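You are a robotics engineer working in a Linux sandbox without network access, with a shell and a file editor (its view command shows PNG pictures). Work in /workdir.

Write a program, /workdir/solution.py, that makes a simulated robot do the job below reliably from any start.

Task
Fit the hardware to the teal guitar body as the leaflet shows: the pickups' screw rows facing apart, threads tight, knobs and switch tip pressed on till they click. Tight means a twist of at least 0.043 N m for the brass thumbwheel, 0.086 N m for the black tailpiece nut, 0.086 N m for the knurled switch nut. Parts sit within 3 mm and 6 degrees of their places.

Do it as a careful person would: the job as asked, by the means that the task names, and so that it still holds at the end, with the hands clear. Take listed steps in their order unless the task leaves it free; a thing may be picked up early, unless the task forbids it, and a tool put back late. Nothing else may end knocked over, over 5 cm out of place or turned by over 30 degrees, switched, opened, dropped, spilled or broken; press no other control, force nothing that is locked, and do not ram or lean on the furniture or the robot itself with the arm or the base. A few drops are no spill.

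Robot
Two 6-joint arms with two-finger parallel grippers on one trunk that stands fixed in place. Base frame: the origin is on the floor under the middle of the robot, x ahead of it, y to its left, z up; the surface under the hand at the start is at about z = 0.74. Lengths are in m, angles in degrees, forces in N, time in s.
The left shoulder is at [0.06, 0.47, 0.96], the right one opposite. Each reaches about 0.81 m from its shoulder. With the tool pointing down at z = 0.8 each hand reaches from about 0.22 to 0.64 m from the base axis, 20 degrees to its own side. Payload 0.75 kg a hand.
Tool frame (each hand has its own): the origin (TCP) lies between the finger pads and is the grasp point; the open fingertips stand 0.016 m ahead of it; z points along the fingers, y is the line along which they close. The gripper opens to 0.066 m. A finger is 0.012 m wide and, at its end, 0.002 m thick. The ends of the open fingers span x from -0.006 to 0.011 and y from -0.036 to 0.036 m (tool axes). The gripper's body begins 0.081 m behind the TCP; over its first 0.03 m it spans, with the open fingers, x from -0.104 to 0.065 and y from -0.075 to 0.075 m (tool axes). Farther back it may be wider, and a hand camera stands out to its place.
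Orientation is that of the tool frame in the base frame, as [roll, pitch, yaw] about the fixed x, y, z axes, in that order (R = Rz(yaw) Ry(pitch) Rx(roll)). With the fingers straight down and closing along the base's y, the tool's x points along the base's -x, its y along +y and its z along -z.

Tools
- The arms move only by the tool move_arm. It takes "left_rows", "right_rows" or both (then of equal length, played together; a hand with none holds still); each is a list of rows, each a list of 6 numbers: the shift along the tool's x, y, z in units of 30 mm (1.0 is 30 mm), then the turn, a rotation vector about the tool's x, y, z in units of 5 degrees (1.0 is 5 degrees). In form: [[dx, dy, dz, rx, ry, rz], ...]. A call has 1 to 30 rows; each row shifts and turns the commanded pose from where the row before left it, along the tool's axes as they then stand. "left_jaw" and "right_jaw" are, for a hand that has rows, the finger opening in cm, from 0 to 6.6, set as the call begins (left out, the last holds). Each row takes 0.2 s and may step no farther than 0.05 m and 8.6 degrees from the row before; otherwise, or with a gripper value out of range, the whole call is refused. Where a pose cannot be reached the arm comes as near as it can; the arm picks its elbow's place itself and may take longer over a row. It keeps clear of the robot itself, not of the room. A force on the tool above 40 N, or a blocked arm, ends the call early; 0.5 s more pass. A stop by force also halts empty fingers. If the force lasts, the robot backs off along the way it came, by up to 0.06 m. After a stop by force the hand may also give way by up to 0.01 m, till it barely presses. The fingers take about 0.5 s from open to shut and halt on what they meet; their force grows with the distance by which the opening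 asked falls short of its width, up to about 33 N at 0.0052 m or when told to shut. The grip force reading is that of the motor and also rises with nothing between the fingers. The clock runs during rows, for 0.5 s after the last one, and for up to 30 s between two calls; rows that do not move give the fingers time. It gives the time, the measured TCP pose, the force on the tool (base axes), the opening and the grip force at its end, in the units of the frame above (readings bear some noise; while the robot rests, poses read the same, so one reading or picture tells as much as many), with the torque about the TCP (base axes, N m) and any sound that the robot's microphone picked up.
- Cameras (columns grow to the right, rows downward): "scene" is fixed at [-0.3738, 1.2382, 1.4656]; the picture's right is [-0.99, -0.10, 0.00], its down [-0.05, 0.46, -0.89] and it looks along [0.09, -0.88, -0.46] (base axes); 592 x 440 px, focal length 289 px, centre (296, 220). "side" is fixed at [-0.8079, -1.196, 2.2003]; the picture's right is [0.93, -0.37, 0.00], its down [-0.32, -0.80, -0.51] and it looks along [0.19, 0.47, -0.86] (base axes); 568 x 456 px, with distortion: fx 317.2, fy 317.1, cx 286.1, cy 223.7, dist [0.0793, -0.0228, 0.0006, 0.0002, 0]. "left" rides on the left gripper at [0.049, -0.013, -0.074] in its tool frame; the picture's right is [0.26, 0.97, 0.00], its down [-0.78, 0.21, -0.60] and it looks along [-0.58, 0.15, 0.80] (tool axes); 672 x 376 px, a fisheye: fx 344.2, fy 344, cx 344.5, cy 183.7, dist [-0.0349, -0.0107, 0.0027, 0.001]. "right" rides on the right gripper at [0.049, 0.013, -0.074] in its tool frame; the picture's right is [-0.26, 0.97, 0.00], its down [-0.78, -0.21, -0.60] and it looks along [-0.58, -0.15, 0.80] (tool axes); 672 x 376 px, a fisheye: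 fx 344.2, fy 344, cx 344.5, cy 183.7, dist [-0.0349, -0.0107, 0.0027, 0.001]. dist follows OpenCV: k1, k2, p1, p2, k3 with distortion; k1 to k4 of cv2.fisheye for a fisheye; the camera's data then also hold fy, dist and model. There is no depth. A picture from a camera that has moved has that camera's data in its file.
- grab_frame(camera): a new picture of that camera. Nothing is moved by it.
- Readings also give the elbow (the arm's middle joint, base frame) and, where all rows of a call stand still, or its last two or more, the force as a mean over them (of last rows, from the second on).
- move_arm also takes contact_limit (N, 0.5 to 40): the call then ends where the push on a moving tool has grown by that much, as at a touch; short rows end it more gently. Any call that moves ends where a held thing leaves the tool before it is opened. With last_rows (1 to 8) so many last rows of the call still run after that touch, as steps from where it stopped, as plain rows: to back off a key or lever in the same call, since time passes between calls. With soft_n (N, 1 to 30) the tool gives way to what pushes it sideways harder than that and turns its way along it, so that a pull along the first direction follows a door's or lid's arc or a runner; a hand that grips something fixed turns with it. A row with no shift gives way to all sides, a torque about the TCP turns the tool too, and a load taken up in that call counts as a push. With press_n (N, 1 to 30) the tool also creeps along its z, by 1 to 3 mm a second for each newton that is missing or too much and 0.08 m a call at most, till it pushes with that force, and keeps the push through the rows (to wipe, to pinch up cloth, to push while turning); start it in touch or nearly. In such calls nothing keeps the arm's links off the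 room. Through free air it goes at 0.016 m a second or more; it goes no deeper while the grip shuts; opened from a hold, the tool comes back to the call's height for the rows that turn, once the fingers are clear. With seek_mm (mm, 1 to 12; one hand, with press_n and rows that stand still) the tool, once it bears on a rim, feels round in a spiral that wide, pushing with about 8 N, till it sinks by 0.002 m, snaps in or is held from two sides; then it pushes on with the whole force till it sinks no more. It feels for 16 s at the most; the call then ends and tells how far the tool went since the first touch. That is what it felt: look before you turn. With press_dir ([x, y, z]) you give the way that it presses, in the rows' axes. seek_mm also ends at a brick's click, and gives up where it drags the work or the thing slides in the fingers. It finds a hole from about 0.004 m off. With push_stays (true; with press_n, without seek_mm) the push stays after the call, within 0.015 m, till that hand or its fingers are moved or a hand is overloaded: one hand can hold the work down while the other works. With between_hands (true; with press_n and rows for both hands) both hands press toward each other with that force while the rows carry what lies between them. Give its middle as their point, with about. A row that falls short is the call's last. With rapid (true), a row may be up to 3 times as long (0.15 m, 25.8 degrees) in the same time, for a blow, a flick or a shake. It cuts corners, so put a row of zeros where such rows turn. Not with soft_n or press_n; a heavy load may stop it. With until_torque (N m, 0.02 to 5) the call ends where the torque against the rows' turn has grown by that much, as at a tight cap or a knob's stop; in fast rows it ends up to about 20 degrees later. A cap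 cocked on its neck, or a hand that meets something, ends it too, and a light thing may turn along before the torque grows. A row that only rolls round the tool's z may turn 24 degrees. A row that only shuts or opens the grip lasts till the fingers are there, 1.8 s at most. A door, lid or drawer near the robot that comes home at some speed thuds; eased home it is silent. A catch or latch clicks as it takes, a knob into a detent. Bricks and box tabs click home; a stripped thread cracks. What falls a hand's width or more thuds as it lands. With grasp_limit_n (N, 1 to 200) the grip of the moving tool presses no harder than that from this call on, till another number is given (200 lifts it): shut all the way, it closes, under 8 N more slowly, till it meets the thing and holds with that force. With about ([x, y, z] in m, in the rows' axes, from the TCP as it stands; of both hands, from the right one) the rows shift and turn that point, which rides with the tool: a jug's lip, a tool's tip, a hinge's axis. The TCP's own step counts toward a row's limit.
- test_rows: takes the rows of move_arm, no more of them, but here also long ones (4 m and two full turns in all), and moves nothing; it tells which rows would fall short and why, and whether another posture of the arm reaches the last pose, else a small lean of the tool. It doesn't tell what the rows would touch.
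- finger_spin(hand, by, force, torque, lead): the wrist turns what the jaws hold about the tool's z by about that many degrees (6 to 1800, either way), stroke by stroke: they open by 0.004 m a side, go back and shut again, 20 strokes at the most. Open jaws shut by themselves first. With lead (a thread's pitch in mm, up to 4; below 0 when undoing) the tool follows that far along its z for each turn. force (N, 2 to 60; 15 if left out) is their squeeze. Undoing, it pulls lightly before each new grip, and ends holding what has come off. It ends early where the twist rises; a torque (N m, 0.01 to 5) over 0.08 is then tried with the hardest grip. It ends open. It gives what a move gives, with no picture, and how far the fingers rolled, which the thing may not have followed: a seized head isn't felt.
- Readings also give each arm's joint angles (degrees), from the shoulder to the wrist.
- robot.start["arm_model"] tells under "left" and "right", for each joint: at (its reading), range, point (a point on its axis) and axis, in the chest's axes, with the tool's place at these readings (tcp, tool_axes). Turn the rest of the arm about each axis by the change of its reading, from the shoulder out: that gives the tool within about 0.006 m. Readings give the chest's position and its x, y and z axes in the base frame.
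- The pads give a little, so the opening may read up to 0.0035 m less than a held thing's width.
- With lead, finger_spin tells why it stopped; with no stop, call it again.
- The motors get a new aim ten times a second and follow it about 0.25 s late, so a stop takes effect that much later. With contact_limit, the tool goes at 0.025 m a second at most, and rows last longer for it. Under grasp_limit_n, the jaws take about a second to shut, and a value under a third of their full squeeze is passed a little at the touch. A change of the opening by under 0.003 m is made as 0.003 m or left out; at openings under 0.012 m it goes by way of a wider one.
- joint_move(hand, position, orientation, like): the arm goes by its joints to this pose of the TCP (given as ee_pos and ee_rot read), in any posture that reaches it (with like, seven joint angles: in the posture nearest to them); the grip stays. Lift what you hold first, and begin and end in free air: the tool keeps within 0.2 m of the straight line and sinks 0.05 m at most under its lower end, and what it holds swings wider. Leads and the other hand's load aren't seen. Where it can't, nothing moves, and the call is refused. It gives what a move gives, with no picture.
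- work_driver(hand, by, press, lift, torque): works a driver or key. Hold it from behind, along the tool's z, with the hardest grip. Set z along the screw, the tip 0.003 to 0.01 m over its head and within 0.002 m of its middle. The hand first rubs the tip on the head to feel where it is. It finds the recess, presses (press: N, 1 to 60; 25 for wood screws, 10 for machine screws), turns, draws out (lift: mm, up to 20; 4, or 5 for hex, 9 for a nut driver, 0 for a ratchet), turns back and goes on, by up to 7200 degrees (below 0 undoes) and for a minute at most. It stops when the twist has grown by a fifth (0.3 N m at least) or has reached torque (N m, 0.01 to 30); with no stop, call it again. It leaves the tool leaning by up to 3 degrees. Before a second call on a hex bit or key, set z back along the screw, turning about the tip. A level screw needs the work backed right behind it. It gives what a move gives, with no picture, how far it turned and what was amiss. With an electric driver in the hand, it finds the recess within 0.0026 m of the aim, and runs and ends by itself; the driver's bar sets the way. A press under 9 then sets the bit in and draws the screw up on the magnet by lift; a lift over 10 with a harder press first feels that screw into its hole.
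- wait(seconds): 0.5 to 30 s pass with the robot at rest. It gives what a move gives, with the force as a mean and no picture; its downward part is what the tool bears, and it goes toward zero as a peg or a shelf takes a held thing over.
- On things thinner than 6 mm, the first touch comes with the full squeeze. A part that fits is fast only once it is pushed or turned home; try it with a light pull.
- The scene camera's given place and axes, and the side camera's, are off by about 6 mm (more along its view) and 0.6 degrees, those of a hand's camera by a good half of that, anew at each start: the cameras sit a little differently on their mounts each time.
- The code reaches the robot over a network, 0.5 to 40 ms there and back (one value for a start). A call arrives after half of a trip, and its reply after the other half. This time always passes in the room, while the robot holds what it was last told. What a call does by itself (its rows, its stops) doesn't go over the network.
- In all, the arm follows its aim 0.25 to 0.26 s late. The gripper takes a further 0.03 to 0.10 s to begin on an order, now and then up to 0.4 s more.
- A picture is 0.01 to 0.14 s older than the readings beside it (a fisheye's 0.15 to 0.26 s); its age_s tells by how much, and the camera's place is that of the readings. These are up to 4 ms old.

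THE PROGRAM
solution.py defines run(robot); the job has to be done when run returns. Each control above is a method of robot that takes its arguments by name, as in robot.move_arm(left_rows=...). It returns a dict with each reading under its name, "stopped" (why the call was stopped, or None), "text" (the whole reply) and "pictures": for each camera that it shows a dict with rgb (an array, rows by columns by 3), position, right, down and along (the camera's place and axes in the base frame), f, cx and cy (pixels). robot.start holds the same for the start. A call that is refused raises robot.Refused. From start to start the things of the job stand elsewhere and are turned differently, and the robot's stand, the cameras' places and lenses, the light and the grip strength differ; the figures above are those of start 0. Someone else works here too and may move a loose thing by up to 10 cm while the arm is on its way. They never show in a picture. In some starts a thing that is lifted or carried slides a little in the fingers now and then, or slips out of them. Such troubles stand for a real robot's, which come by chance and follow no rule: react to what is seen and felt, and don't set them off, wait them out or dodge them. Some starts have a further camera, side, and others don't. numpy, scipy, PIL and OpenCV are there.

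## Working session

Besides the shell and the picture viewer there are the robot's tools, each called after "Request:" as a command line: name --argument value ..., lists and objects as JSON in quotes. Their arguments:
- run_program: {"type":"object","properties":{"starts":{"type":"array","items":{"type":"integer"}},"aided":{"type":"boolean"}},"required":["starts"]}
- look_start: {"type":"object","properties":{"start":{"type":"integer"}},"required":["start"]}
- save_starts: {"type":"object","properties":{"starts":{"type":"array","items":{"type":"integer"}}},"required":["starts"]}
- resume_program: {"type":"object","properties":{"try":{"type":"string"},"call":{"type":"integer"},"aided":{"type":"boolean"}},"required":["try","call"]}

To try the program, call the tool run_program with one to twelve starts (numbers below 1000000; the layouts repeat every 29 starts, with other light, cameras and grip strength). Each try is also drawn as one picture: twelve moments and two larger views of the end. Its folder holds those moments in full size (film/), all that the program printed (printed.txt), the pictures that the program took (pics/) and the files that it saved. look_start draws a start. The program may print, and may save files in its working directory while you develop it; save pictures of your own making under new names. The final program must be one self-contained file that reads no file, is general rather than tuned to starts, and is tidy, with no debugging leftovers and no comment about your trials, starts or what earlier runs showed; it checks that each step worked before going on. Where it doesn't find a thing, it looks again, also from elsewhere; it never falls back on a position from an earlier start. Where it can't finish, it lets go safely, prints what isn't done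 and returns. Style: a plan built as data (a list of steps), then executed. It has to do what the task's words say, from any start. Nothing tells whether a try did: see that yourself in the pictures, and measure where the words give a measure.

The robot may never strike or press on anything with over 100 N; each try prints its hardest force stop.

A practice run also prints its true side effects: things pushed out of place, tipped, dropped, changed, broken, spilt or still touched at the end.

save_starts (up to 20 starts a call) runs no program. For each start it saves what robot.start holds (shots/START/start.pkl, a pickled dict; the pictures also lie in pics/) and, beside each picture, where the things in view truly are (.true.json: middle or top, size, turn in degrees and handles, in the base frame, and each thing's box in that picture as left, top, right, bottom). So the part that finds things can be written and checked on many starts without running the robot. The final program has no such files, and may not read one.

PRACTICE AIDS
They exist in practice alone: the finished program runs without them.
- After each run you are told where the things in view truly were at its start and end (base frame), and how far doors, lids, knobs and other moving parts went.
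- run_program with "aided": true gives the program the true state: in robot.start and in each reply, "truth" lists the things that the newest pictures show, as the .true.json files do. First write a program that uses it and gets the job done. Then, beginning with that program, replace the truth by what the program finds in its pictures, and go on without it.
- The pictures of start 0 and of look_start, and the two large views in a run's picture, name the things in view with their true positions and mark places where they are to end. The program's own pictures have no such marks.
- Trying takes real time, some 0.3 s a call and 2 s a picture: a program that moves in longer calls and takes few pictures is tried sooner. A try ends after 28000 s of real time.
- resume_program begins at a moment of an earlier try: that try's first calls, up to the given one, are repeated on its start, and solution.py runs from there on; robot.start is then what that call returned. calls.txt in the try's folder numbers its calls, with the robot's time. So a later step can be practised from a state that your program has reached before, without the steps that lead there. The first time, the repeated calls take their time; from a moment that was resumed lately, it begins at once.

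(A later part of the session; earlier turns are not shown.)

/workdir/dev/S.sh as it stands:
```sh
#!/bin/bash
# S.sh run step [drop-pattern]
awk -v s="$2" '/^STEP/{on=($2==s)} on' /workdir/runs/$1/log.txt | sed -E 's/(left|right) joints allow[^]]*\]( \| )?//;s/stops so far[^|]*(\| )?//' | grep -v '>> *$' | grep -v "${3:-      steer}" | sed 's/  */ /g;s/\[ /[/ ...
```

View /workdir/pics/a.png

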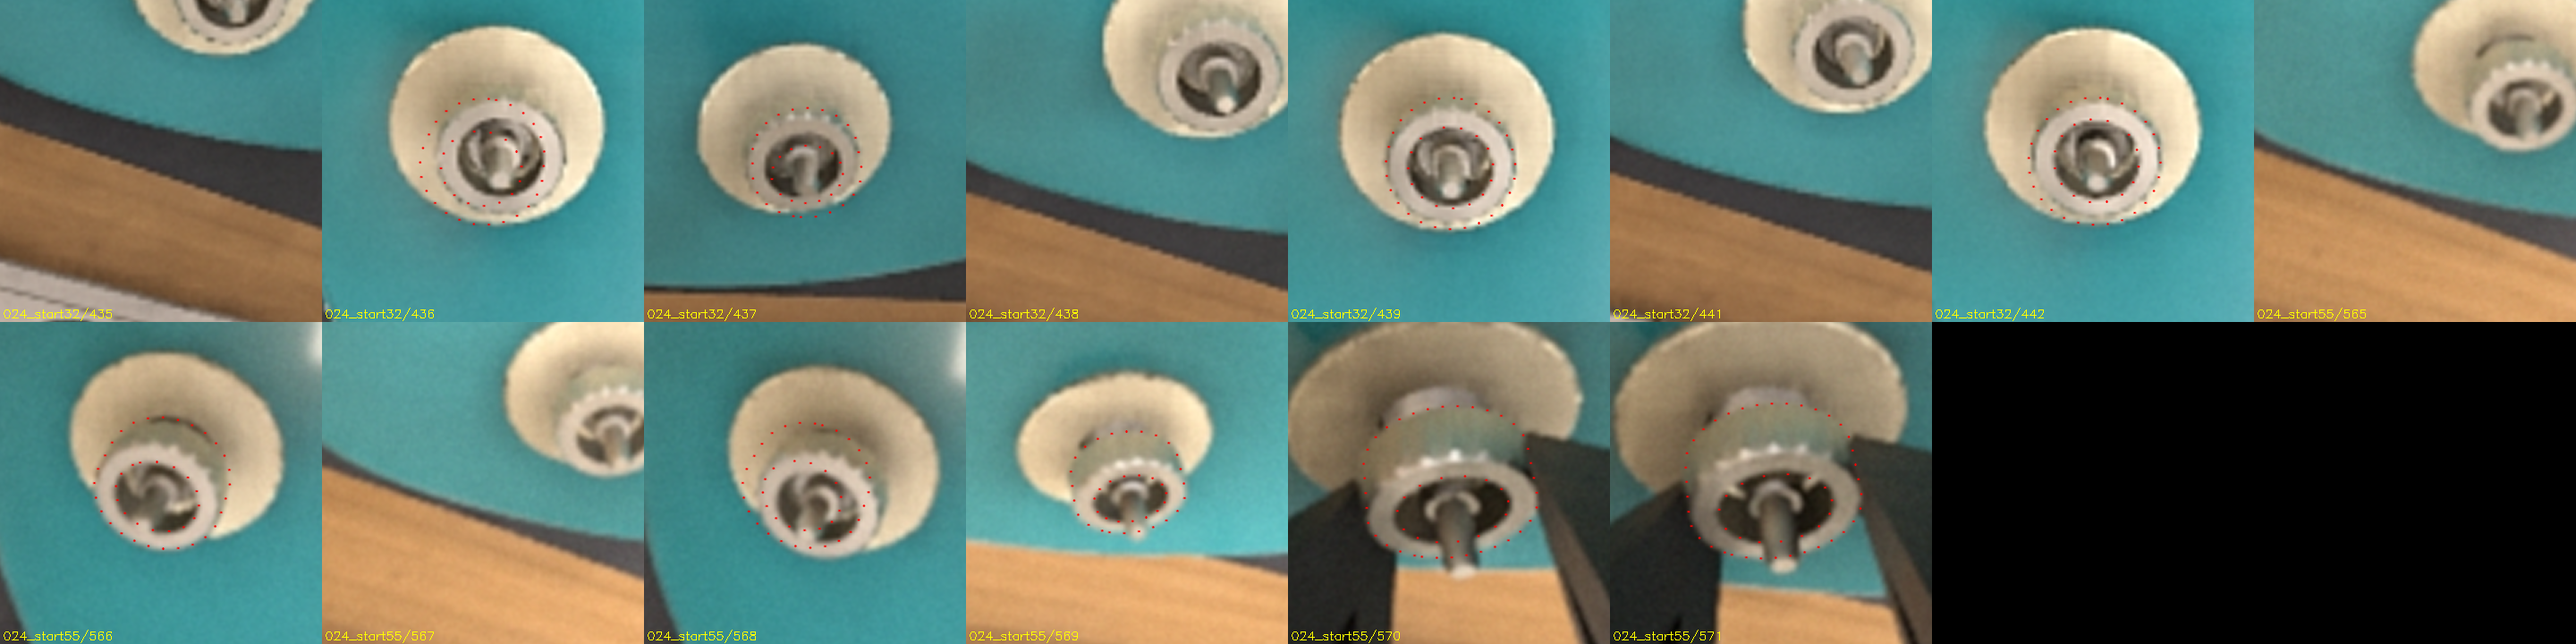

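```bash
cd /workdir; F='      steer\|  body \|  spot'; dev/S.sh 024_start29 19 "$F" | head -20 | cut -c1-125; echo; dev/S.sh 024_start43 19 "$F" | sed -n '/ over/,$p' | cut -c1-125 | head -36; echo; dev/S.sh 024_start47 6 '      steer\|  body ' | cut -c1-125| head -40
```

```text
STEP 19 switch tip t0
 leg right relay cost 24.1 lean 35 t1838 #1055 gap 65.4 ff 0 F [23. 16. 0.] 
 inspect p193 switch tip [0.5 1. -0.2 -0. -0. -177.2] 38/42
 #1059 >> right hand out of reach, approached as far as the arm can: row 29 (row 29: joint 2 at its end (1 is at the shoulder
 #1060 >> right hand out of reach, approached as far as the arm can: row 6 (row 6: joint 2 at its end (1 is at the shoulder);
 #1061 >> right hand out of reach, approached as far as the arm can: row 2 (row 2: joint 2 at its end (1 is at the shoulder);
 #1063 >> right hand out of reach, approached as far as the arm can: row 2 (row 2: joint 2 at its end (1 is at the shoulder);
 #1065 >> right hand out of reach, approached as far as the arm can: row 2 (row 2: joint 2 at its end (1 is at the shoulder);
 at [97.38 91.31 53.96 -6.64 -10.48 23.11] t1887 #1066 gap 24.6 ff 0 F [-7. -2. 0.] 
TROUBLE the fingers did not get around the switch tip t1887 #1066 gap 24.6 ff 0 F [-7. -2. 0.] 
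 leg right relay cost 23.6 lean 28 t1894 #1070 gap 66.0 ff 0 F [28. 8. -1.] 
 inspect p195 switch tip [-0.9 -1.3 0.1 0. 0. -1.7] 39/41
 at [-0.12 -0.39 -0.49 -0.24 -0.12 -0.24] t1912 #1074 gap 41.1 ff 0 F [-24. -6. 4.] 
 shut [-0.67 -0.14 -0.4 -0.34 -0.12 -0.24] t1914 #1075 gap 9.9 ff 33 F [-17. -4. 3.] 
 in hand p196 switch tip [-1.7 0.4 0.2 0. 1. -0.1] 14/24
 put [0.2 1.93 2.44 1.68 -0.15 0.04] t1923 #1081 gap 9.9 ff 33 F [9. 9. 7.] 
 leg right last cost 11.8 lean 42 t1926 #1083 gap 18.9 ff 0 F [16. 14. -5.] 
 inspect p197 switch tip [0. 4.2 0.4 0. -0. -178.6] 33/34
 #1087 >> right hand out of reach, approached as far as the arm can: row 16 (row 16: joint 2 at its end (1 is at the shoulder
 #1090 >> right hand out of reach, approached as far as the arm can: row 1 (row 1: joint 2 at its end (1 is at the shoulder);

 over [0.4 0.03 8.8 0.31 -0.18 -0.24] t2180 #1293 gap 10.2 ff 26 F [9. 8. -1.] 
 in [0.56 0.91 7.73 1.02 -0.2 -0.31] t2181 #1294 gap 10.2 ff 26 F [13. 10. 5.] 
 #1296 >> the right tool went since the first touch: [0.0008, 0.0004, -0.0035]
 seek [0.39 4.27 4.26 3.37 0.99 -0.67] t2200 #1297 gap 10.2 ff 26 F [-3. 6. 9.] 
 down [2.44 3.98 13.29 2.11 -0.35 -0.21] t2201 #1298 gap 10.2 ff 26 F [-15. -12. 1.] 
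 in hand p161 switch tip [2.7 0. -0.1 0. 0.1 -0.] 15/30
 over [0.31 0.09 8.38 0.21 -0.08 -0.58] t2206 #1303 gap 10.2 ff 26 F [7. 5. 4.] 
 in [0.17 1.11 7.58 0.51 -0.19 -0.48] t2207 #1304 gap 10.2 ff 26 F [-10. -10. 5.] 
 #1306 >> the right tool went since the first touch: [0.0032, 0.0032, -0.0051] | stopped in row 2 (right hand): it sank and b
 seek [-0.22 7.54 0.23 2.69 -0.86 -0.38] t2223 #1307 gap 10.5 ff 26 F [12. 9. 3.] 
 down [1.21 3.65 8.44 1.68 -0.92 -0.53] t2225 #1309 gap 10.2 ff 25 F [19. 16. -2.] 
 in hand p163 switch tip [0.3 0.2 -1.3 0.3 10. 0.] 17/30
 over [0.37 0.29 9.13 0.51 0.02 0.17] t2231 #1315 gap 10.2 ff 26 F [-7. -6. 4.] 
 in [-0.2 2.06 9.46 1.02 0. 0.18] t2232 #1316 gap 10.2 ff 26 F [-12. -10. 6.] 
 #1318 >> the right tool went since the first touch: [-0.0057, -0.0007, -0.0038]
 seek [-3.27 -1.04 5.43 2.92 0.62 0.87] t2250 #1319 gap 10.5 ff 26 F [-11. -4. 8.] 
 down [4.22 3.41 12.47 1.6 0.16 0.55] t2251 #1320 gap 10.5 ff 26 F [-11. -9. 2.] 
TROUBLE the switch tip would not go into its place t2252 #1321 gap 10.5 ff 26 F [-12. -9. 2.] 
 in hand p165 switch tip [2. -0.2 0.2 1.6 8.7 -0.1] 22/35
 put [0.31 2.21 0.73 0.14 0.01 -0.] t2263 #1328 gap 10.5 ff 26 F [4. 2. 8.] 
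 leg right relay cost 15.1 lean 7 t2271 #1333 gap 66.0 ff 0 F [-13. -3. -1.] 
 inspect p167 switch tip [0.2 -0.1 0.2 0. 0. -0.7] 43/43
 at [-0.94 0.12 0.13 -0.13 -0.25 0.09] t2285 #1338 gap 27.9 ff 0 F [-13. -1. 4.] 
 shut [-1.2 0.22 0.01 -0.23 -0.25 0.09] t2287 #1339 gap 10.5 ff 26 F [-11. -1. 4.] 
 in hand p168 switch tip [-0.1 0.1 -0.2 0. -0.3 -0.1] 32/34
 put [0.05 1.32 0.53 -0.08 0.33 -0.28] t2298 #1346 gap 10.5 ff 26 F [9. 8. 6.] 
 leg right last cost 11.0 lean 48 t2301 #1348 gap 18.4 ff 0 F [1. 2. -8.] 
 inspect p169 switch tip [-0.5 -1.1 0.2 0. -0. -0.3] 44/44
 at [-0.13 0.96 -0.03 0.01 -0.01 -0.16] t2312 #1353 gap 27.5 ff 0 F [-8. -4. 3.] 
 shut [-0.36 1.24 -0.31 0.11 -0.1 -0.16] t2314 #1354 gap 10.5 ff 26 F [-9. -4. 2.] 
 in hand p170 switch tip [0.8 -0.1 -0.7 0. 0.4 -0.] 28/29
 put [-0.76 0.38 0.78 -0.07 -0. 0.11] t2326 #1359 gap 10.2 ff 26 F [-10. 2. 6.] 
 leg right last cost 0.3 lean 6 t2329 #1361 gap 18.4 ff 0 F [-1. 1. -8.] 
 inspect p171 switch tip [2.5 0.9 -0. 0. -0. 0.] 36/36
 at [-0.08 0.53 0.41 0.1 0.53 0.11] t2342 #1367 gap 27.5 ff 0 F [-5. -0. -2.] 
 shut [-0.56 0.74 0.05 0.01 0.42 0.11] t2343 #1368 gap 10.5 ff 26 F [-5. -1. 0.] 

STEP 6 bridge t0
 leg left last cost 6.1 lean 23 t717 #379 gap 66.0 ff 0 F [-12. 15. -0.] 
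 inspect p70 bridge [1.1 -0.4 -1. -0. 0. -0.] 52/52
 at [3.84 1.07 -3.48 -0.08 0.04 -0.18] t737 #389 gap 29.0 ff 0 F [-27. 11. 4.] 
TROUBLE the fingers did not get around the bridge t737 #389 gap 29.0 ff 0 F [-27. 11. 4.] 
 spot bridge 0.78 0.08 0.07 0.04 0.04
 leg left last cost 6.2 lean 23 t747 #393 gap 66.0 ff 0 F [6. -1. -6.] 
 inspect p72 bridge [0.4 -0.3 -0.5 -0. 0. -0.1] 51/51
 at [-0.04 -0.22 -0.64 0.21 0.14 -0.48] t762 #401 gap 29.0 ff 0 F [-24. 10. 2.] 
 shut [2. 0.96 -2.09 0.23 0.43 -0.57] t764 #402 gap 11.8 ff 33 F [-8. 4. 2.] 
 in hand p73 bridge [-6.5 0.1 1.8 0.7 13.3 -2.1] 22/49
 over [-0.26 -0.37 14.97 -0.23 0.05 0.04] t778 #411 gap 11.8 ff 34 F [8. -9. 2.] 
 in [-1.05 -0.9 11.64 -0.61 0.53 0.28] t780 #413 gap 11.8 ff 33 F [2. 0. 8.] 
 #415 >> the left tool went since the first touch: [-0.0004, -0.0003, -0.0081] | stopped in row 2 (left hand): it sank and be
 seek [-1.03 -0.33 3.87 -0.45 0.31 0.16] t785 #416 gap 11.8 ff 33 F [-0. -2. 0.] 
 down [-1.41 -0.73 0.54 -0.83 0.72 0.12] t786 #417 gap 12.0 ff 33 F [3. -6. 5.] 
 released p75 bridge [-0.9 1.1 -1.7 -1.9 -1. -2.2] 25/72
 released p76 bridge [-0.3 1.1 0.2 -6.4 -0.4 -1.6] 41/133
TROUBLE the bridge does not sit in its place t799 #425 gap 65.7 ff 0 F [-17. 18. -0.] 
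 relocated p78 bridge [0.2 -5.3 -3.8 -17.5 1.1 -3.6] 39/133
 spot bridge 0.27B 0.12B 0.10B 0.10B 0.09B 0.07
 spot bridge 0.27B 0.12B 0.10B 0.10B 0.09B 0.07
 spot bridge 0.29 0.19 0.13 0.10B 0.10B 0.09
 spot bridge 0.15 0.14 0.13 0.12 0.10 0.09
 spot bridge 0.24B 0.15B 0.14B 0.14B 0.13 0.12B
 spot bridge 0.25 0.20 0.18 0.15B 0.13B 0.12B
FAILED 6 a bridge is nowhere to be seen
 truth [([-60.0, 10.0, 24.0], [9, 39], -92.0, 11)]
== saved 6 call 551
```

```bash
cd /workdir; ls dev dev/src; wc -l dev/src/*; cat dev/src/a_geom.py dev/src/b_arm.py
```

```text
dev:
L.sh
S.sh
V.pkl
V2.pkl
arm1.py
b1.py
cal1.py
cal2.py
cam.py
e1.py
e2.py
explore_base.py
fing.py
gba.py
gba2.py
geo.py
go.sh
hooks.py
idj.py
idj2.py
idj3.py
kin.py
kin0.py
lay.py
leafposes.txt
leafrect.py
lib.py
m.json
mk.sh
mont.py
p1.py
p2.py
p3.py
par.sh
plan_leaf.py
src
src_020
src_023
st.py
sub.py
t1.py
t10.py
t2.py
t3.py
t4.py
t5.py
t6.py
t7.py
t8.py
t9.py
u1.py
u2.py
u3.py
u4.py
u5.py
u6.py
v.py
w.py
w1.py
w2.py
w3.py
w4.py
w5.py
w6.py
w7.py
w8.py
x1.py
x2.py
x3.py
x4.py
x5.py
x6.py
y1.py
y2.py
y3.py

dev/src:
a_geom.py
b_arm.py
c_vision.py
d_body.py
e_parts.py
f_search.py
g_plan.py
h_shop.py
i_hands.py
j_fit.py
k_plan.py
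   92 dev/src/a_geom.py
  258 dev/src/b_arm.py
  220 dev/src/c_vision.py
  126 dev/src/d_body.py
  116 dev/src/e_parts.py
   94 dev/src/f_search.py
  181 dev/src/g_plan.py
  200 dev/src/h_shop.py
  169 dev/src/i_hands.py
  195 dev/src/j_fit.py
   53 dev/src/k_plan.py
 1704 total
"""Fits the hardware to the teal guitar body in the order of the leaflet.

Lengths are in millimetres, angles in degrees, poses are 4x4 matrices.
"""
import contextlib
import functools
import itertools
from dataclasses import dataclass

import cv2
import numpy as np
from scipy import ndimage
from scipy.optimize import least_squares
from scipy.spatial.transform import Rotation

TABLE = 740.0
UP = np.array([0.0, 0.0, 1.0])


class Trouble(Exception):
    """A step did not work out; it may on another try."""


class Hopeless(Exception):
    """The job cannot be finished."""


# ---------------------------------------------------------------- poses

def pose(point=(0, 0, 0), axes=np.eye(3)):
    result = np.eye(4)
    result[:3, :3], result[:3, 3] = axes, point
    return result


def shift(x=0.0, y=0.0, z=0.0):
    return pose((x, y, z))


def turn(x=0.0, y=0.0, z=0.0):
    return pose(axes=cv2.Rodrigues(np.radians(np.array([x, y, z], float)))[0])


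def nudge(six):
    return shift(*six[:3]) @ turn(*six[3:])


def inverse(a):
    return pose(-a[:3, :3].T @ a[:3, 3], a[:3, :3].T)


def offset(a, b):
    """Shift and rotation vector that lead from a to b, in the axes of a."""
    step = inverse(a) @ b
    return np.r_[step[:3, 3], Rotation.from_matrix(step[:3, :3]).as_rotvec(degrees=True)]


def apply(a, points):
    return np.asarray(points, float) @ a[:3, :3].T + a[:3, 3]


def unit(v):
    return v / (np.linalg.norm(v, axis=-1, keepdims=True) + 1e-12)


def bearing(v):
    return np.degrees(np.arctan2(v[1], v[0]))


def wrap(angle, period=360.0):
    return (angle + period / 2) % period - period / 2


def apart(a, b):
    """Horizontal distance between two poses."""
    return np.hypot(*(a[:2, 3] - b[:2, 3]))


def tilt(a):
    return np.degrees(np.arccos(np.clip(a[2, 2], -1, 1)))


def raised(a, height):
    return shift(z=height) @ a


def tool_pose(point, heading, lean=0.0, toward=None):
    """Fingers down, camera looking along heading, the tips swung by lean toward a bearing."""
    toward = heading if toward is None else toward
    return shift(*point) @ turn(z=toward) @ turn(y=-lean) @ turn(z=heading - toward) @ turn(y=180)


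# ---------------------------------------------------------------- arms

JOINT_RANGE = np.array([[-100, 100], [-95, 68], [15, 172], [-100, 100], [18, 120], [-165, 165]])
UPPER_ARM, FOREARM, HAND = np.array([59.55, 0.0, 300.0]), 300.0, 199.8
GIVE = np.array([0.32, 0.53, 0.32, 0.6, 0.82, 0.74])    # degrees per N m
REACH = 596.0
FINGERTIP = 16.0
OPEN = 66.0
CRUISE = 836.0


class Arm:
    """One arm: its kinematics, its calibration and its soft, sticky joints."""

    def __init__(self, robot, name):
        self.robot, self.name = robot, name
        self.side = -1 if name == "left" else 1
        self.shoulder = np.array([60.0, -470.0 * self.side, 960.0])
        self.zero = np.zeros(6)
        self.base = np.zeros(3)
        self.tint = np.ones(3)
        along = unit(np.array([-0.578, -0.154 * self.side, 0.801]))
        right = unit(np.array([-0.2588 * self.side, 0.9659, 0.0]))
        down = unit(np.cross(along, right))
        self.mount = pose((49, 13 * self.side, -74), np.c_[np.cross(down, along), down, along])
        self.clicks = 0
        self.read(robot.start)
        self.sense = np.zeros(6)
        self.aim = self.felt_aim()

    def links(self, q):
        upper = shift(*self.shoulder) @ turn(z=self.side * q[0]) @ turn(y=q[1])
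        fore = upper @ shift(*UPPER_ARM) @ turn(y=q[2])
        wrist = fore @ shift(z=FOREARM) @ turn(z=self.side * q[3])
        return upper, fore, wrist, wrist @ turn(y=q[4]) @ turn(z=self.side * q[5]) @ shift(z=HAND)

    def forward(self, q):
        return self.links(q)[3]

    def backward(self, tool):
        """Joint angles for a pose or an array of poses, and the distance from shoulder to wrist that it needs."""
        wrist = tool[..., :3, 3] - HAND * tool[..., :3, 2] - self.shoulder
        span, upper = np.linalg.norm(wrist, axis=-1), np.linalg.norm(UPPER_ARM)
        bend = np.arccos(np.clip((span ** 2 - upper ** 2 - FOREARM ** 2) / (2 * upper * FOREARM), -1, 0.9995))
        swing = np.arctan2(wrist[..., 1], wrist[..., 0])
        rise = np.arccos(wrist[..., 2] / span) - np.arctan2(FOREARM * np.sin(bend), upper + FOREARM * np.cos(bend))
        kink = np.arctan2(UPPER_ARM[0], UPPER_ARM[2])
        across = np.stack([-np.sin(swing), np.cos(swing), 0 * swing], -1)
        ahead = np.stack([np.cos(swing) * np.sin(rise + bend), np.sin(swing) * np.sin(rise + bend), np.cos(rise + bend)], -1)
        rest = np.stack([np.cross(across, ahead), across, ahead], -2) @ tool[..., :3, :3]
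        angles = [self.side * swing, rise - kink, bend + kink, self.side * np.arctan2(rest[..., 1, 2], rest[..., 0, 2]),
                  np.arccos(np.clip(rest[..., 2, 2], -1, 1)), self.side * np.arctan2(rest[..., 2, 1], -rest[..., 2, 0])]
        return np.degrees(np.stack(angles, -1)), span

    def solve(self, tool):
        """Motor angles that truly put the tool at a pose."""
        q, span = self.backward(shift(*-self.base) @ tool)
        return q - self.zero, span

    def effort(self, tools):
        """How awkward each of an array of poses is; infinite where the arm cannot work."""
        q, span = self.solve(tools)
        span = np.maximum(span, self.solve(raised(tools, 25))[1])
        lean = np.degrees(np.arccos(np.clip(-tools[..., 2, 2], -1, 1)))
        cost = (lean / 20) ** 2 + (np.maximum(span - 565, 0) / 20) ** 2 + 0.6 * (q[..., 5] / 160) ** 2
        able = (span < REACH) & (lean < 52) & (q > JOINT_RANGE[:, 0]).all(-1) & (q < JOINT_RANGE[:, 1]).all(-1)
        return np.where(able, cost, np.inf)

    def correct(self, joints, reading):
        return shift(*self.base) @ self.forward(joints + self.zero) @ inverse(self.forward(joints)) @ reading

    def read(self, reply):
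        self.reply = reply
        axes = Rotation.from_euler("xyz", reply[self.name + "_ee_rot"], degrees=True).as_matrix()
        self.reading = pose(np.array(reply[self.name + "_ee_pos"]) * 1000, axes)
        self.joints = np.delete(np.array(reply[self.name + "_joint angles"], float), 2)
        finer = self.backward(self.reading)[0]
        if abs(finer - self.joints).max() < 0.25:
            self.joints = (finer + self.joints) / 2
        self.gap = reply[self.name + "_finger_gap"] * 1000
        self.clicks += any(sound in reply.get("text", "") for sound in ("snap", "click"))
        return reply

    @property
    def tool(self):
        return self.correct(self.joints, self.reading)

    @property
    def push(self):
        return self.reply[self.name + "_contact_force"][2]

    def slopes(self, q):
        """Shift and turn of the tool, in the base's axes, for a degree of each joint."""
        upper, fore, wrist, tool = self.links(q)
        axes = np.array([self.side * UP, upper[:3, 1], fore[:3, 1], self.side * wrist[:3, 2], wrist[:3, 1], self.side * tool[:3, 2]])
        pivots = np.array([link[:3, 3] for link in (upper, upper, fore, wrist, wrist, wrist)])
        return np.c_[np.radians(np.cross(axes, tool[:3, 3] - pivots)), axes].T

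    def weight(self, q):
        """The torque that the arm's weight puts on each joint."""
        upper, fore, wrist, tool = self.links(q)
        masses = [(0.8, apply(upper, UPPER_ARM * 0.65)), (0.75, apply(fore, [0, 0, 165])), (1.1, apply(tool, [0, 0, -110]))]
        load = np.zeros(6)
        for joint, link, axis in ((1, upper, upper[:3, 1]), (2, fore, fore[:3, 1]), (3, wrist, self.side * wrist[:3, 2]),
                                  (4, wrist, wrist[:3, 1])):
            lever = sum(mass * (centre - link[:3, 3]) for mass, centre in masses[min(joint - 1, 2):])
            load[joint] = 0.00981 * (axis[1] * lever[0] - axis[0] * lever[1])
        return load

    def slack(self, q):
        """How far each joint sags under the arm's weight, and how far it sticks."""
        load = self.weight(q)
        return load * [0, 0.16, 0.085, 0.4, 0.2, 0], [0.19, 0.36, 0.47, 0.17, 0.22, 0.2] + abs(load) * [0, 0.088, 0, 0, 0, 0]

    def torques(self):
        """What each motor gives beyond holding the arm up."""
        force = np.array(self.reply.get(self.name + "_mean force", self.reply[self.name + "_contact_force"]))
        moment = self.reply[self.name + "_moment"] - np.cross(HAND / 1000 * self.reading[:3, 2], force)
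        torques = -np.r_[np.degrees(force) / 1000, moment] @ self.slopes(self.joints)
        return torques + self.weight(self.joints) * [0, 0.076, 0.041, 0, 0, 0]

    def felt_aim(self):
        return self.joints - self.slack(self.joints)[0] + self.torques() * GIVE

    def play(self, rows, **options):
        try:
            return self.read(self.robot.move_arm(**{self.name + "_rows": rows}, **options))["stopped"]
        except self.robot.Refused as refusal:
            return f"refused: {refusal}"

    def send(self, aims, jaw=None, free=True, **options):
        """Plays a list of joint aims; returns the reason if the robot stopped early."""
        rows, start = [], self.joints
        for aim in aims:
            step = offset(self.forward(self.aim), self.forward(aim))
            swing = abs(aim - self.aim)
            count = int(max(np.linalg.norm(step[:3]) / 46, np.linalg.norm(step[3:]) / 8.2, swing.max() / 12)
                        if swing[:5].any() else swing[5] / 23) + 1
            poses = [self.forward(q) for q in np.linspace(self.aim, aim, count + 1)]
            rows += [(offset(a, b) / [30, 30, 30, 5, 5, 5]).round(7).tolist() for a, b in zip(poses, poses[1:])]
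            self.sense = np.where(abs(aim - self.aim) > 0.01, np.sign(aim - self.aim), self.sense)
            self.aim = aim
        if jaw is not None:
            options[self.name + "_jaw"] = float(np.clip(jaw, 0, OPEN)) / 10
        for first in range(0, len(rows), 30):
            stopped = self.play(rows[first:first + 30], **options)
            if stopped:
                self.anchor()
                return stopped
        sag, stick = self.slack(self.joints)
        lead, moved = self.aim + sag - self.joints, self.joints - start
        if free:
            slid = (moved * self.sense > 0.25) & (lead * self.sense > 0)
            lead = np.clip(np.where(slid, (lead + self.sense * stick) / 2, lead), -stick, stick)
        self.aim = self.joints - sag + lead + [0.12, 0.15, 0.5, 0.3, 0.35, 0.1] * (self.torques() * GIVE - lead)
        return None

    def anchor(self):
        """Rests a moment and finds the motors' aims anew from their torques."""
        self.play([[0] * 6] * 3)
        self.aim = self.felt_aim()

    def bear(self, force, rows=6):
        """Pushes straight down with a force, without letting the hand tip; 0 lets up again."""
        sag, stick = self.slack(self.joints)
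        torques = -force * np.degrees(self.slopes(self.joints)[2]) / 1000
        goal = self.joints - sag + torques * GIVE + np.clip(torques, -1, 1) * stick
        return self.send(list(np.linspace(self.aim, goal, rows + 1)[1:]), free=False)

    def follow(self, path, jaw=None, rest=0, **options):
        """Leads the joints along a list of motor angles, making up for sag and stiction."""
        last, aims = self.joints, [self.aim]
        for q in path:
            sag, stick = self.slack(q)
            held = np.clip(aims[-1], q - sag - stick, q - sag + stick)
            aim = np.where(abs(q - last) > 0.03, q - sag + np.sign(q - last) * stick, held)
            aim[2] = max(aim[2], 13.0)
            aims.append(aim)
            last = q
        return self.send(aims[1:] + aims[-1:] * rest, jaw, **options)

    def shifted(self, way):
        return self.backward(shift(*way) @ self.forward(self.aim))[0]

    def steer(self, way, rows=2, **options):
        """A fine move. The command is only shifted, never turned, since the robot takes turns in coarse steps."""
        slopes, (sag, stick) = self.slopes(self.joints), self.slack(self.joints)
        lead, shares = self.aim + sag - self.joints, np.linalg.inv(slopes)[:, :3]

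        def misfit(command):
            beyond = np.outer([1, -1], lead + shares @ command) - stick
            outcome = slopes @ ([0.06, -0.06] @ np.logaddexp(0, beyond / 0.06))
            return np.r_[(outcome - np.r_[way, 0, 0, 0]) * [1, 1, 0.45, 0.4, 0.4, 0.4], 0.02 * (command - way)]

        outward = np.r_[unit((self.reading[:3, 3] - self.shoulder)[:2]), 0]
        starts = [way + across * outward + down * UP for across in (-2, 2) for down in (0, 8 * np.sign(way[2]))]
        command = min((least_squares(misfit, start, max_nfev=12) for start in starts), key=lambda result: result.cost).x
        return self.send([self.shifted(command * (row + 1) / rows) for row in range(rows)], **options)

    def line(self, start, goal, step):
        """Motor angles along a straight line of the tool's point."""
        first, last = self.solve(start)[0], self.solve(goal)[0]
        way = goal[:3, 3] - start[:3, 3]
        count = int(max(np.linalg.norm(way) / step, abs(last - first)[3:].sum() / 7.5)) + 1
        return [self.solve(pose(start[:3, 3] + way * share, self.forward(first + (last - first) * share + self.zero)[:3, :3]))[0]
                for share in np.linspace(0, 1, count + 1)[1:]]

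    def move(self, *goals, step=20.0, **options):
        poses = [self.tool, *goals]
        return self.follow([q for a, b in zip(poses, poses[1:]) for q in self.line(a, b, step)], **options)

    def miss(self, goal):
        return goal[:3, 3] - self.tool[:3, 3]

    def settle(self, goal, across=0.4, height=1.5, tries=4):
        """Steers until the tool's point is at a pose within the given margins, unless something is in the way below."""
        for _ in range(tries):
            way = self.miss(goal)
            if np.hypot(*way[:2]) < across and abs(way[2]) < height:
                break
            stopped = self.steer(way, rows=max(2, int(np.linalg.norm(way) / 3)))
            log('      steer', -self.miss(goal).round(2))  # dev
            if stopped or way[2] < -3 and self.miss(goal)[2] < min(-3, 0.6 * way[2]):
                break

    def within_reach(self, tool):
        """The same point, with the tool leaning more if the wrist could not get there."""
        toward = bearing(tool[:3, 3] - self.shoulder)
        swing = turn(z=toward) @ turn(y=-1) @ turn(z=-toward)
        for _ in range(50):
            if self.solve(tool)[1] < REACH:
                break
            tool = pose(tool[:3, 3], (swing @ tool)[:3, :3])
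        return tool

    def travel(self, goal, hang=FINGERTIP, **options):
        """Up, across and down to a pose; hang is how far the fingers or their load reach below the tool's point."""
        here, level = self.tool, CRUISE + hang
        via = [self.within_reach(raised(a, level - a[2, 3])) for a in (here, goal) if a[2, 3] < level - 3]
        path = [q for a, b in zip([here] + via, via + [goal]) for q in self.line(a, b, 14 if apart(a, b) < 5 else 32)]
        stopped = self.follow(path, **options)
        if stopped:
            raise Trouble(f"the {self.name} arm was stopped on its way: {stopped}")

    def park(self):
        spot = tool_pose((300, -430 * self.side, 930), 0)
        if apart(self.tool, spot) > 15:
            self.travel(spot)

    def set_jaw(self, gap, rows=2, **options):
        self.send([self.aim] * rows, gap, **options)

    def roll(self, angle, wait, pace=22, **options):
        """Turns the last joint alone by pace a row, after some rows at rest that give the fingers time."""
        angles = np.linspace(self.aim[5], angle, int(abs(angle - self.aim[5]) / pace) + 2)[1:]
        return self.send([self.aim] * wait + [np.r_[self.aim[:5], each] for each in angles], **options)
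```

```bash
cd /workdir; cat dev/src/i_hands.py
```

```text
# ---------------------------------------------------------------- handling

class Handler(Workshop):
    """Picks parts up, carries them and puts them down. Places are poses in the body's frame."""

    def inspect(self, arm, thing, tool):
        """Looks at a part from a little behind a pose of the tool; returns the part's pose as this arm sees it."""
        arm.travel(arm.within_reach(tool @ shift(x=15, z=-55)), jaw=OPEN, rest=1)
        picture = self.look(arm)
        if thing.aboard:
            self.locate_body(picture, thing.pose[:3, 3])
        found = fit_lying(self.view_of(picture, thing), thing.kind, thing.pose, (20, 14, 8, 5, 3, 2))
        note('inspect', picture, thing.kind, thing.pose, found)  # dev
        if found.quality < 0.5:
            raise Trouble(f"the {thing.kind.name} is not where it was")
        thing.pose = raised(found.pose, thing.pose[2, 3] - found.pose[2, 3])
        return found.pose

    def pick(self, thing, leg):
        arm, kind = leg.arm, thing.kind
        seen = nearest_alike(kind, self.inspect(arm, thing, leg.start @ leg.approach), leg.start)
        tool, relief = seen @ leg.approach, self.relief(thing)
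        across = abs(leg.approach[0, 1]) if kind.period else 1.0
        span = (kind.width + 14 * np.sqrt(max(1 - across ** 2, 0))) / across
        gap = next((span + spare for spare in (16, 12) if relief.clearance(raised(tool, 2), span + spare + 4) > 0), span + 8)
        above = tool @ shift(z=kind.grip - kind.height - 5)
        arm.move(above, jaw=gap, step=12)
        arm.settle(above, across=1.5, height=4, tries=2)
        thing.source = inverse(self.body) @ seen
        for attempt in range(3):
            arm.settle(tool, across=1.0, height=0.7, tries=6)
            log('    at', offset(tool, arm.tool), state(arm))  # dev
            if arm.miss(tool)[2] < -2.5:
                raise Trouble(f"the fingers did not get around the {kind.name}")
            if kind.grip == 0:
                arm.steer(arm.miss(tool) - 1.2 * UP)
            thing.held = inverse(leg.grasp)
            thing.held[[0, 2], 3] += (inverse(arm.tool) @ tool)[[0, 2], 3]
            arm.set_jaw(0, 5)
            log('    shut', offset(tool, arm.tool), state(arm))  # dev
            self.check_grip(arm, thing)
            if kind.period or attempt == 2 or not self.see_held(self.look(arm), thing):
                return
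            slid = (thing.held[0, 3] - inverse(leg.grasp)[0, 3]) / np.hypot(*tool[:2, 0])
            if abs(slid) < 2.5:
                return
            tool = pose(np.r_[arm.tool[:2, 3] + slid * unit(tool[:2, 0]), tool[2, 3]], tool[:3, :3])
            arm.set_jaw(kind.width + 8, 3)

    def see_held(self, picture, thing):
        """Finds how a part lies in the fingers; tells whether it was seen there."""
        found = fit_held(picture, thing.kind, picture.tool @ thing.held)
        note('in hand', picture, thing.kind, picture.tool @ thing.held, found, picture.tool)  # dev
        if found.quality > 0.4:
            thing.held = inverse(picture.tool) @ found.pose
        return found.quality > 0.4

    def gripping(self, arm, kind):
        return kind.width - 5 < arm.gap < kind.width + 4

    def check_grip(self, arm, thing):
        if not self.gripping(arm, thing.kind):
            raise Trouble(f"the {thing.kind.name} is not in the fingers")

    def hang(self, thing):
        return max(apply(thing.held, thing.kind.corners)[:, 2].max(), FINGERTIP)

    def hover(self, arm, thing, place, height, host=None):
        """Carries a part to some height over a place, and sees how it lies in the fingers."""
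        arm.travel(arm.within_reach(self.holding_at(thing, place, height)), self.hang(thing), rest=1)
        self.check_grip(arm, thing)
        picture = self.look(arm)
        thing.pose = picture.tool @ thing.held
        if place[2, 3] > -30:
            self.locate_body(picture, (self.body @ place)[:3, 3], host)
        return self.see_held(picture, thing)

    def holding_at(self, thing, place, height):
        """The pose of the tool that holds a part at some height over a place."""
        return raised(self.body @ place, height) @ inverse(thing.held)

    def height(self, arm, thing, place):
        return (arm.tool @ thing.held)[2, 3] - (self.body @ place)[2, 3]

    def let_go(self, arm, thing, place):
        arm.set_jaw(thing.kind.width + 7, 3)
        thing.held, thing.pose, thing.aboard = None, self.body @ place, place[2, 3] > -30

    def back_off(self, arm, thing, proud=0.0):
        """Draws the open fingers off a part, which may stand proud of its place."""
        top = np.vstack(thing.solids)[:, 2].max() + proud
        rise = max(top + 6 - apply(arm.tool, PAD)[:, 2].min(), 3)
        arm.move(arm.within_reach(arm.tool @ shift(z=rise / arm.tool[2, 2])), step=5)

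    def put_down(self, arm, thing, place):
        self.hover(arm, thing, place, 12)
        arm.move(arm.within_reach(self.holding_at(thing, place, 4)), step=6)
        arm.settle(self.holding_at(thing, place, -0.5), across=3, height=0.8, tries=3)
        log('    put', offset(self.body @ place, arm.tool @ thing.held), state(arm))  # dev
        self.check_grip(arm, thing)
        landed = pose((arm.tool @ thing.held)[:3, 3] - UP * self.height(arm, thing, place), (self.body @ place)[:3, :3])
        self.let_go(arm, thing, inverse(self.body) @ landed)
        self.back_off(arm, thing)

    def slide_down(self, thing):
        """Pushes the switch plate down from the rail that it leans on."""
        arm = self.nearer_arm(thing.pose[:3, 3])
        self.take_turn(arm)
        point = thing.pose[:3, 3]
        seen = self.inspect(arm, thing, arm.within_reach(tool_pose(point + 15 * UP, bearing(point - arm.shoulder))))
        if tilt(seen) < 8:
            return
        reach = max(RAILS / np.tan(np.radians(tilt(seen))) - thing.kind.radius * seen[2, 2], 0)
        rail = shift(*seen[:2, 3], TABLE) @ turn(z=bearing(seen[:2, 2])) @ shift(-reach - 4)
        self.things.append(Thing(RAIL, rail))
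        options = np.array([arm.within_reach(rail @ tool_pose((0, 0, 25), heading)) for heading in (0, 180)])
        tool = options[arm.effort(options).argmin()]
        low = apply(tool, hand_points(12))
        tool = shift(*apply(rail, [0, 0, RAILS + 1.3]) - np.r_[apply(tool, [3.5, 0, FINGERTIP])[:2], low[:, 2].min()]) @ tool
        start, end = (shift(*way * rail[:3, 0]) @ tool for way in (reach - 27, 12))
        arm.move(arm.within_reach(raised(start, 16)), jaw=12, step=12)
        arm.settle(start, across=1.5, height=0.6, tries=5)
        for share in np.linspace(0, 1, 6)[1:]:
            arm.settle(pose(start[:3, 3] + share * (end[:3, 3] - start[:3, 3]), tool[:3, :3]), across=2.5, height=1.0, tries=2)
            log('    slide', offset(end, arm.tool), state(arm))  # dev
        arm.move(arm.within_reach(raised(arm.tool, 15)), step=6)
        thing.pose = rail @ shift(thing.kind.radius + 7)
        self.inspect(arm, thing, tool)
        thing.pose = raised(thing.pose, TABLE - np.vstack(thing.solids)[:, 2].min())

    def bring(self, thing, seat, step):
        """Takes a part in the hand that can fit it, if need be by way of spare places; returns the arm and the place."""
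        if thing.kind is PLATE and tilt(thing.pose) > 10 and not thing.aboard:
            self.slide_down(thing)
        for _ in range(6):
            leg = route(self.arms, self.relief(thing), self.body, thing, raised(self.body @ seat, step.floor), step.care,
                        self.vacant(thing))
            arm, body = leg.arm, self.body
            log('  leg', arm.name, 'last' if leg.last else 'relay', 'cost %.1f lean %.0f' % (leg.cost, 180 - tilt(leg.start @ leg.approach)), state(arm))  # dev
            self.take_turn(arm)
            self.pick(thing, leg)
            final = leg.last and not thing.kind.upright
            tools = self.body @ inverse(body) @ leg.ends @ leg.grasp
            costs = efforts(arm, self.relief(thing), tools, thing.kind.width + 5, final * step.care) + leg.extras
            place = inverse(body) @ leg.ends[costs.argmin() if np.isfinite(costs.min()) else leg.end]
            if final:
                return arm, raised(place, -step.floor)
            self.put_down(arm, thing, place)
            if leg.last:
                thing.kind, frame = thing.kind.upright
                thing.pose = thing.pose @ frame
        raise Trouble(f"the {thing.kind.name} could not be brought to its place")

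    def free_hand(self, thing=None):
        """Puts a held part back where it was taken from, and lifts the hand clear of everything."""
        arm = self.busy
        arm.anchor()
        for _ in range(2):
            if thing and thing.held is not None and self.gripping(arm, thing.kind):
                with contextlib.suppress(Trouble):
                    self.put_down(arm, thing, thing.source)
        if thing and thing.held is not None:
            thing.pose, thing.held = arm.tool @ thing.held, None
        if arm.gap < OPEN - 3 and arm.reply[arm.name + "_finger_force"] > 4:
            arm.set_jaw(arm.gap + 9, 3)
        if arm.tool[2, 3] < CRUISE + FINGERTIP - 3:
            arm.move(arm.within_reach(raised(arm.tool, CRUISE + FINGERTIP - arm.tool[2, 3])), step=8)
```

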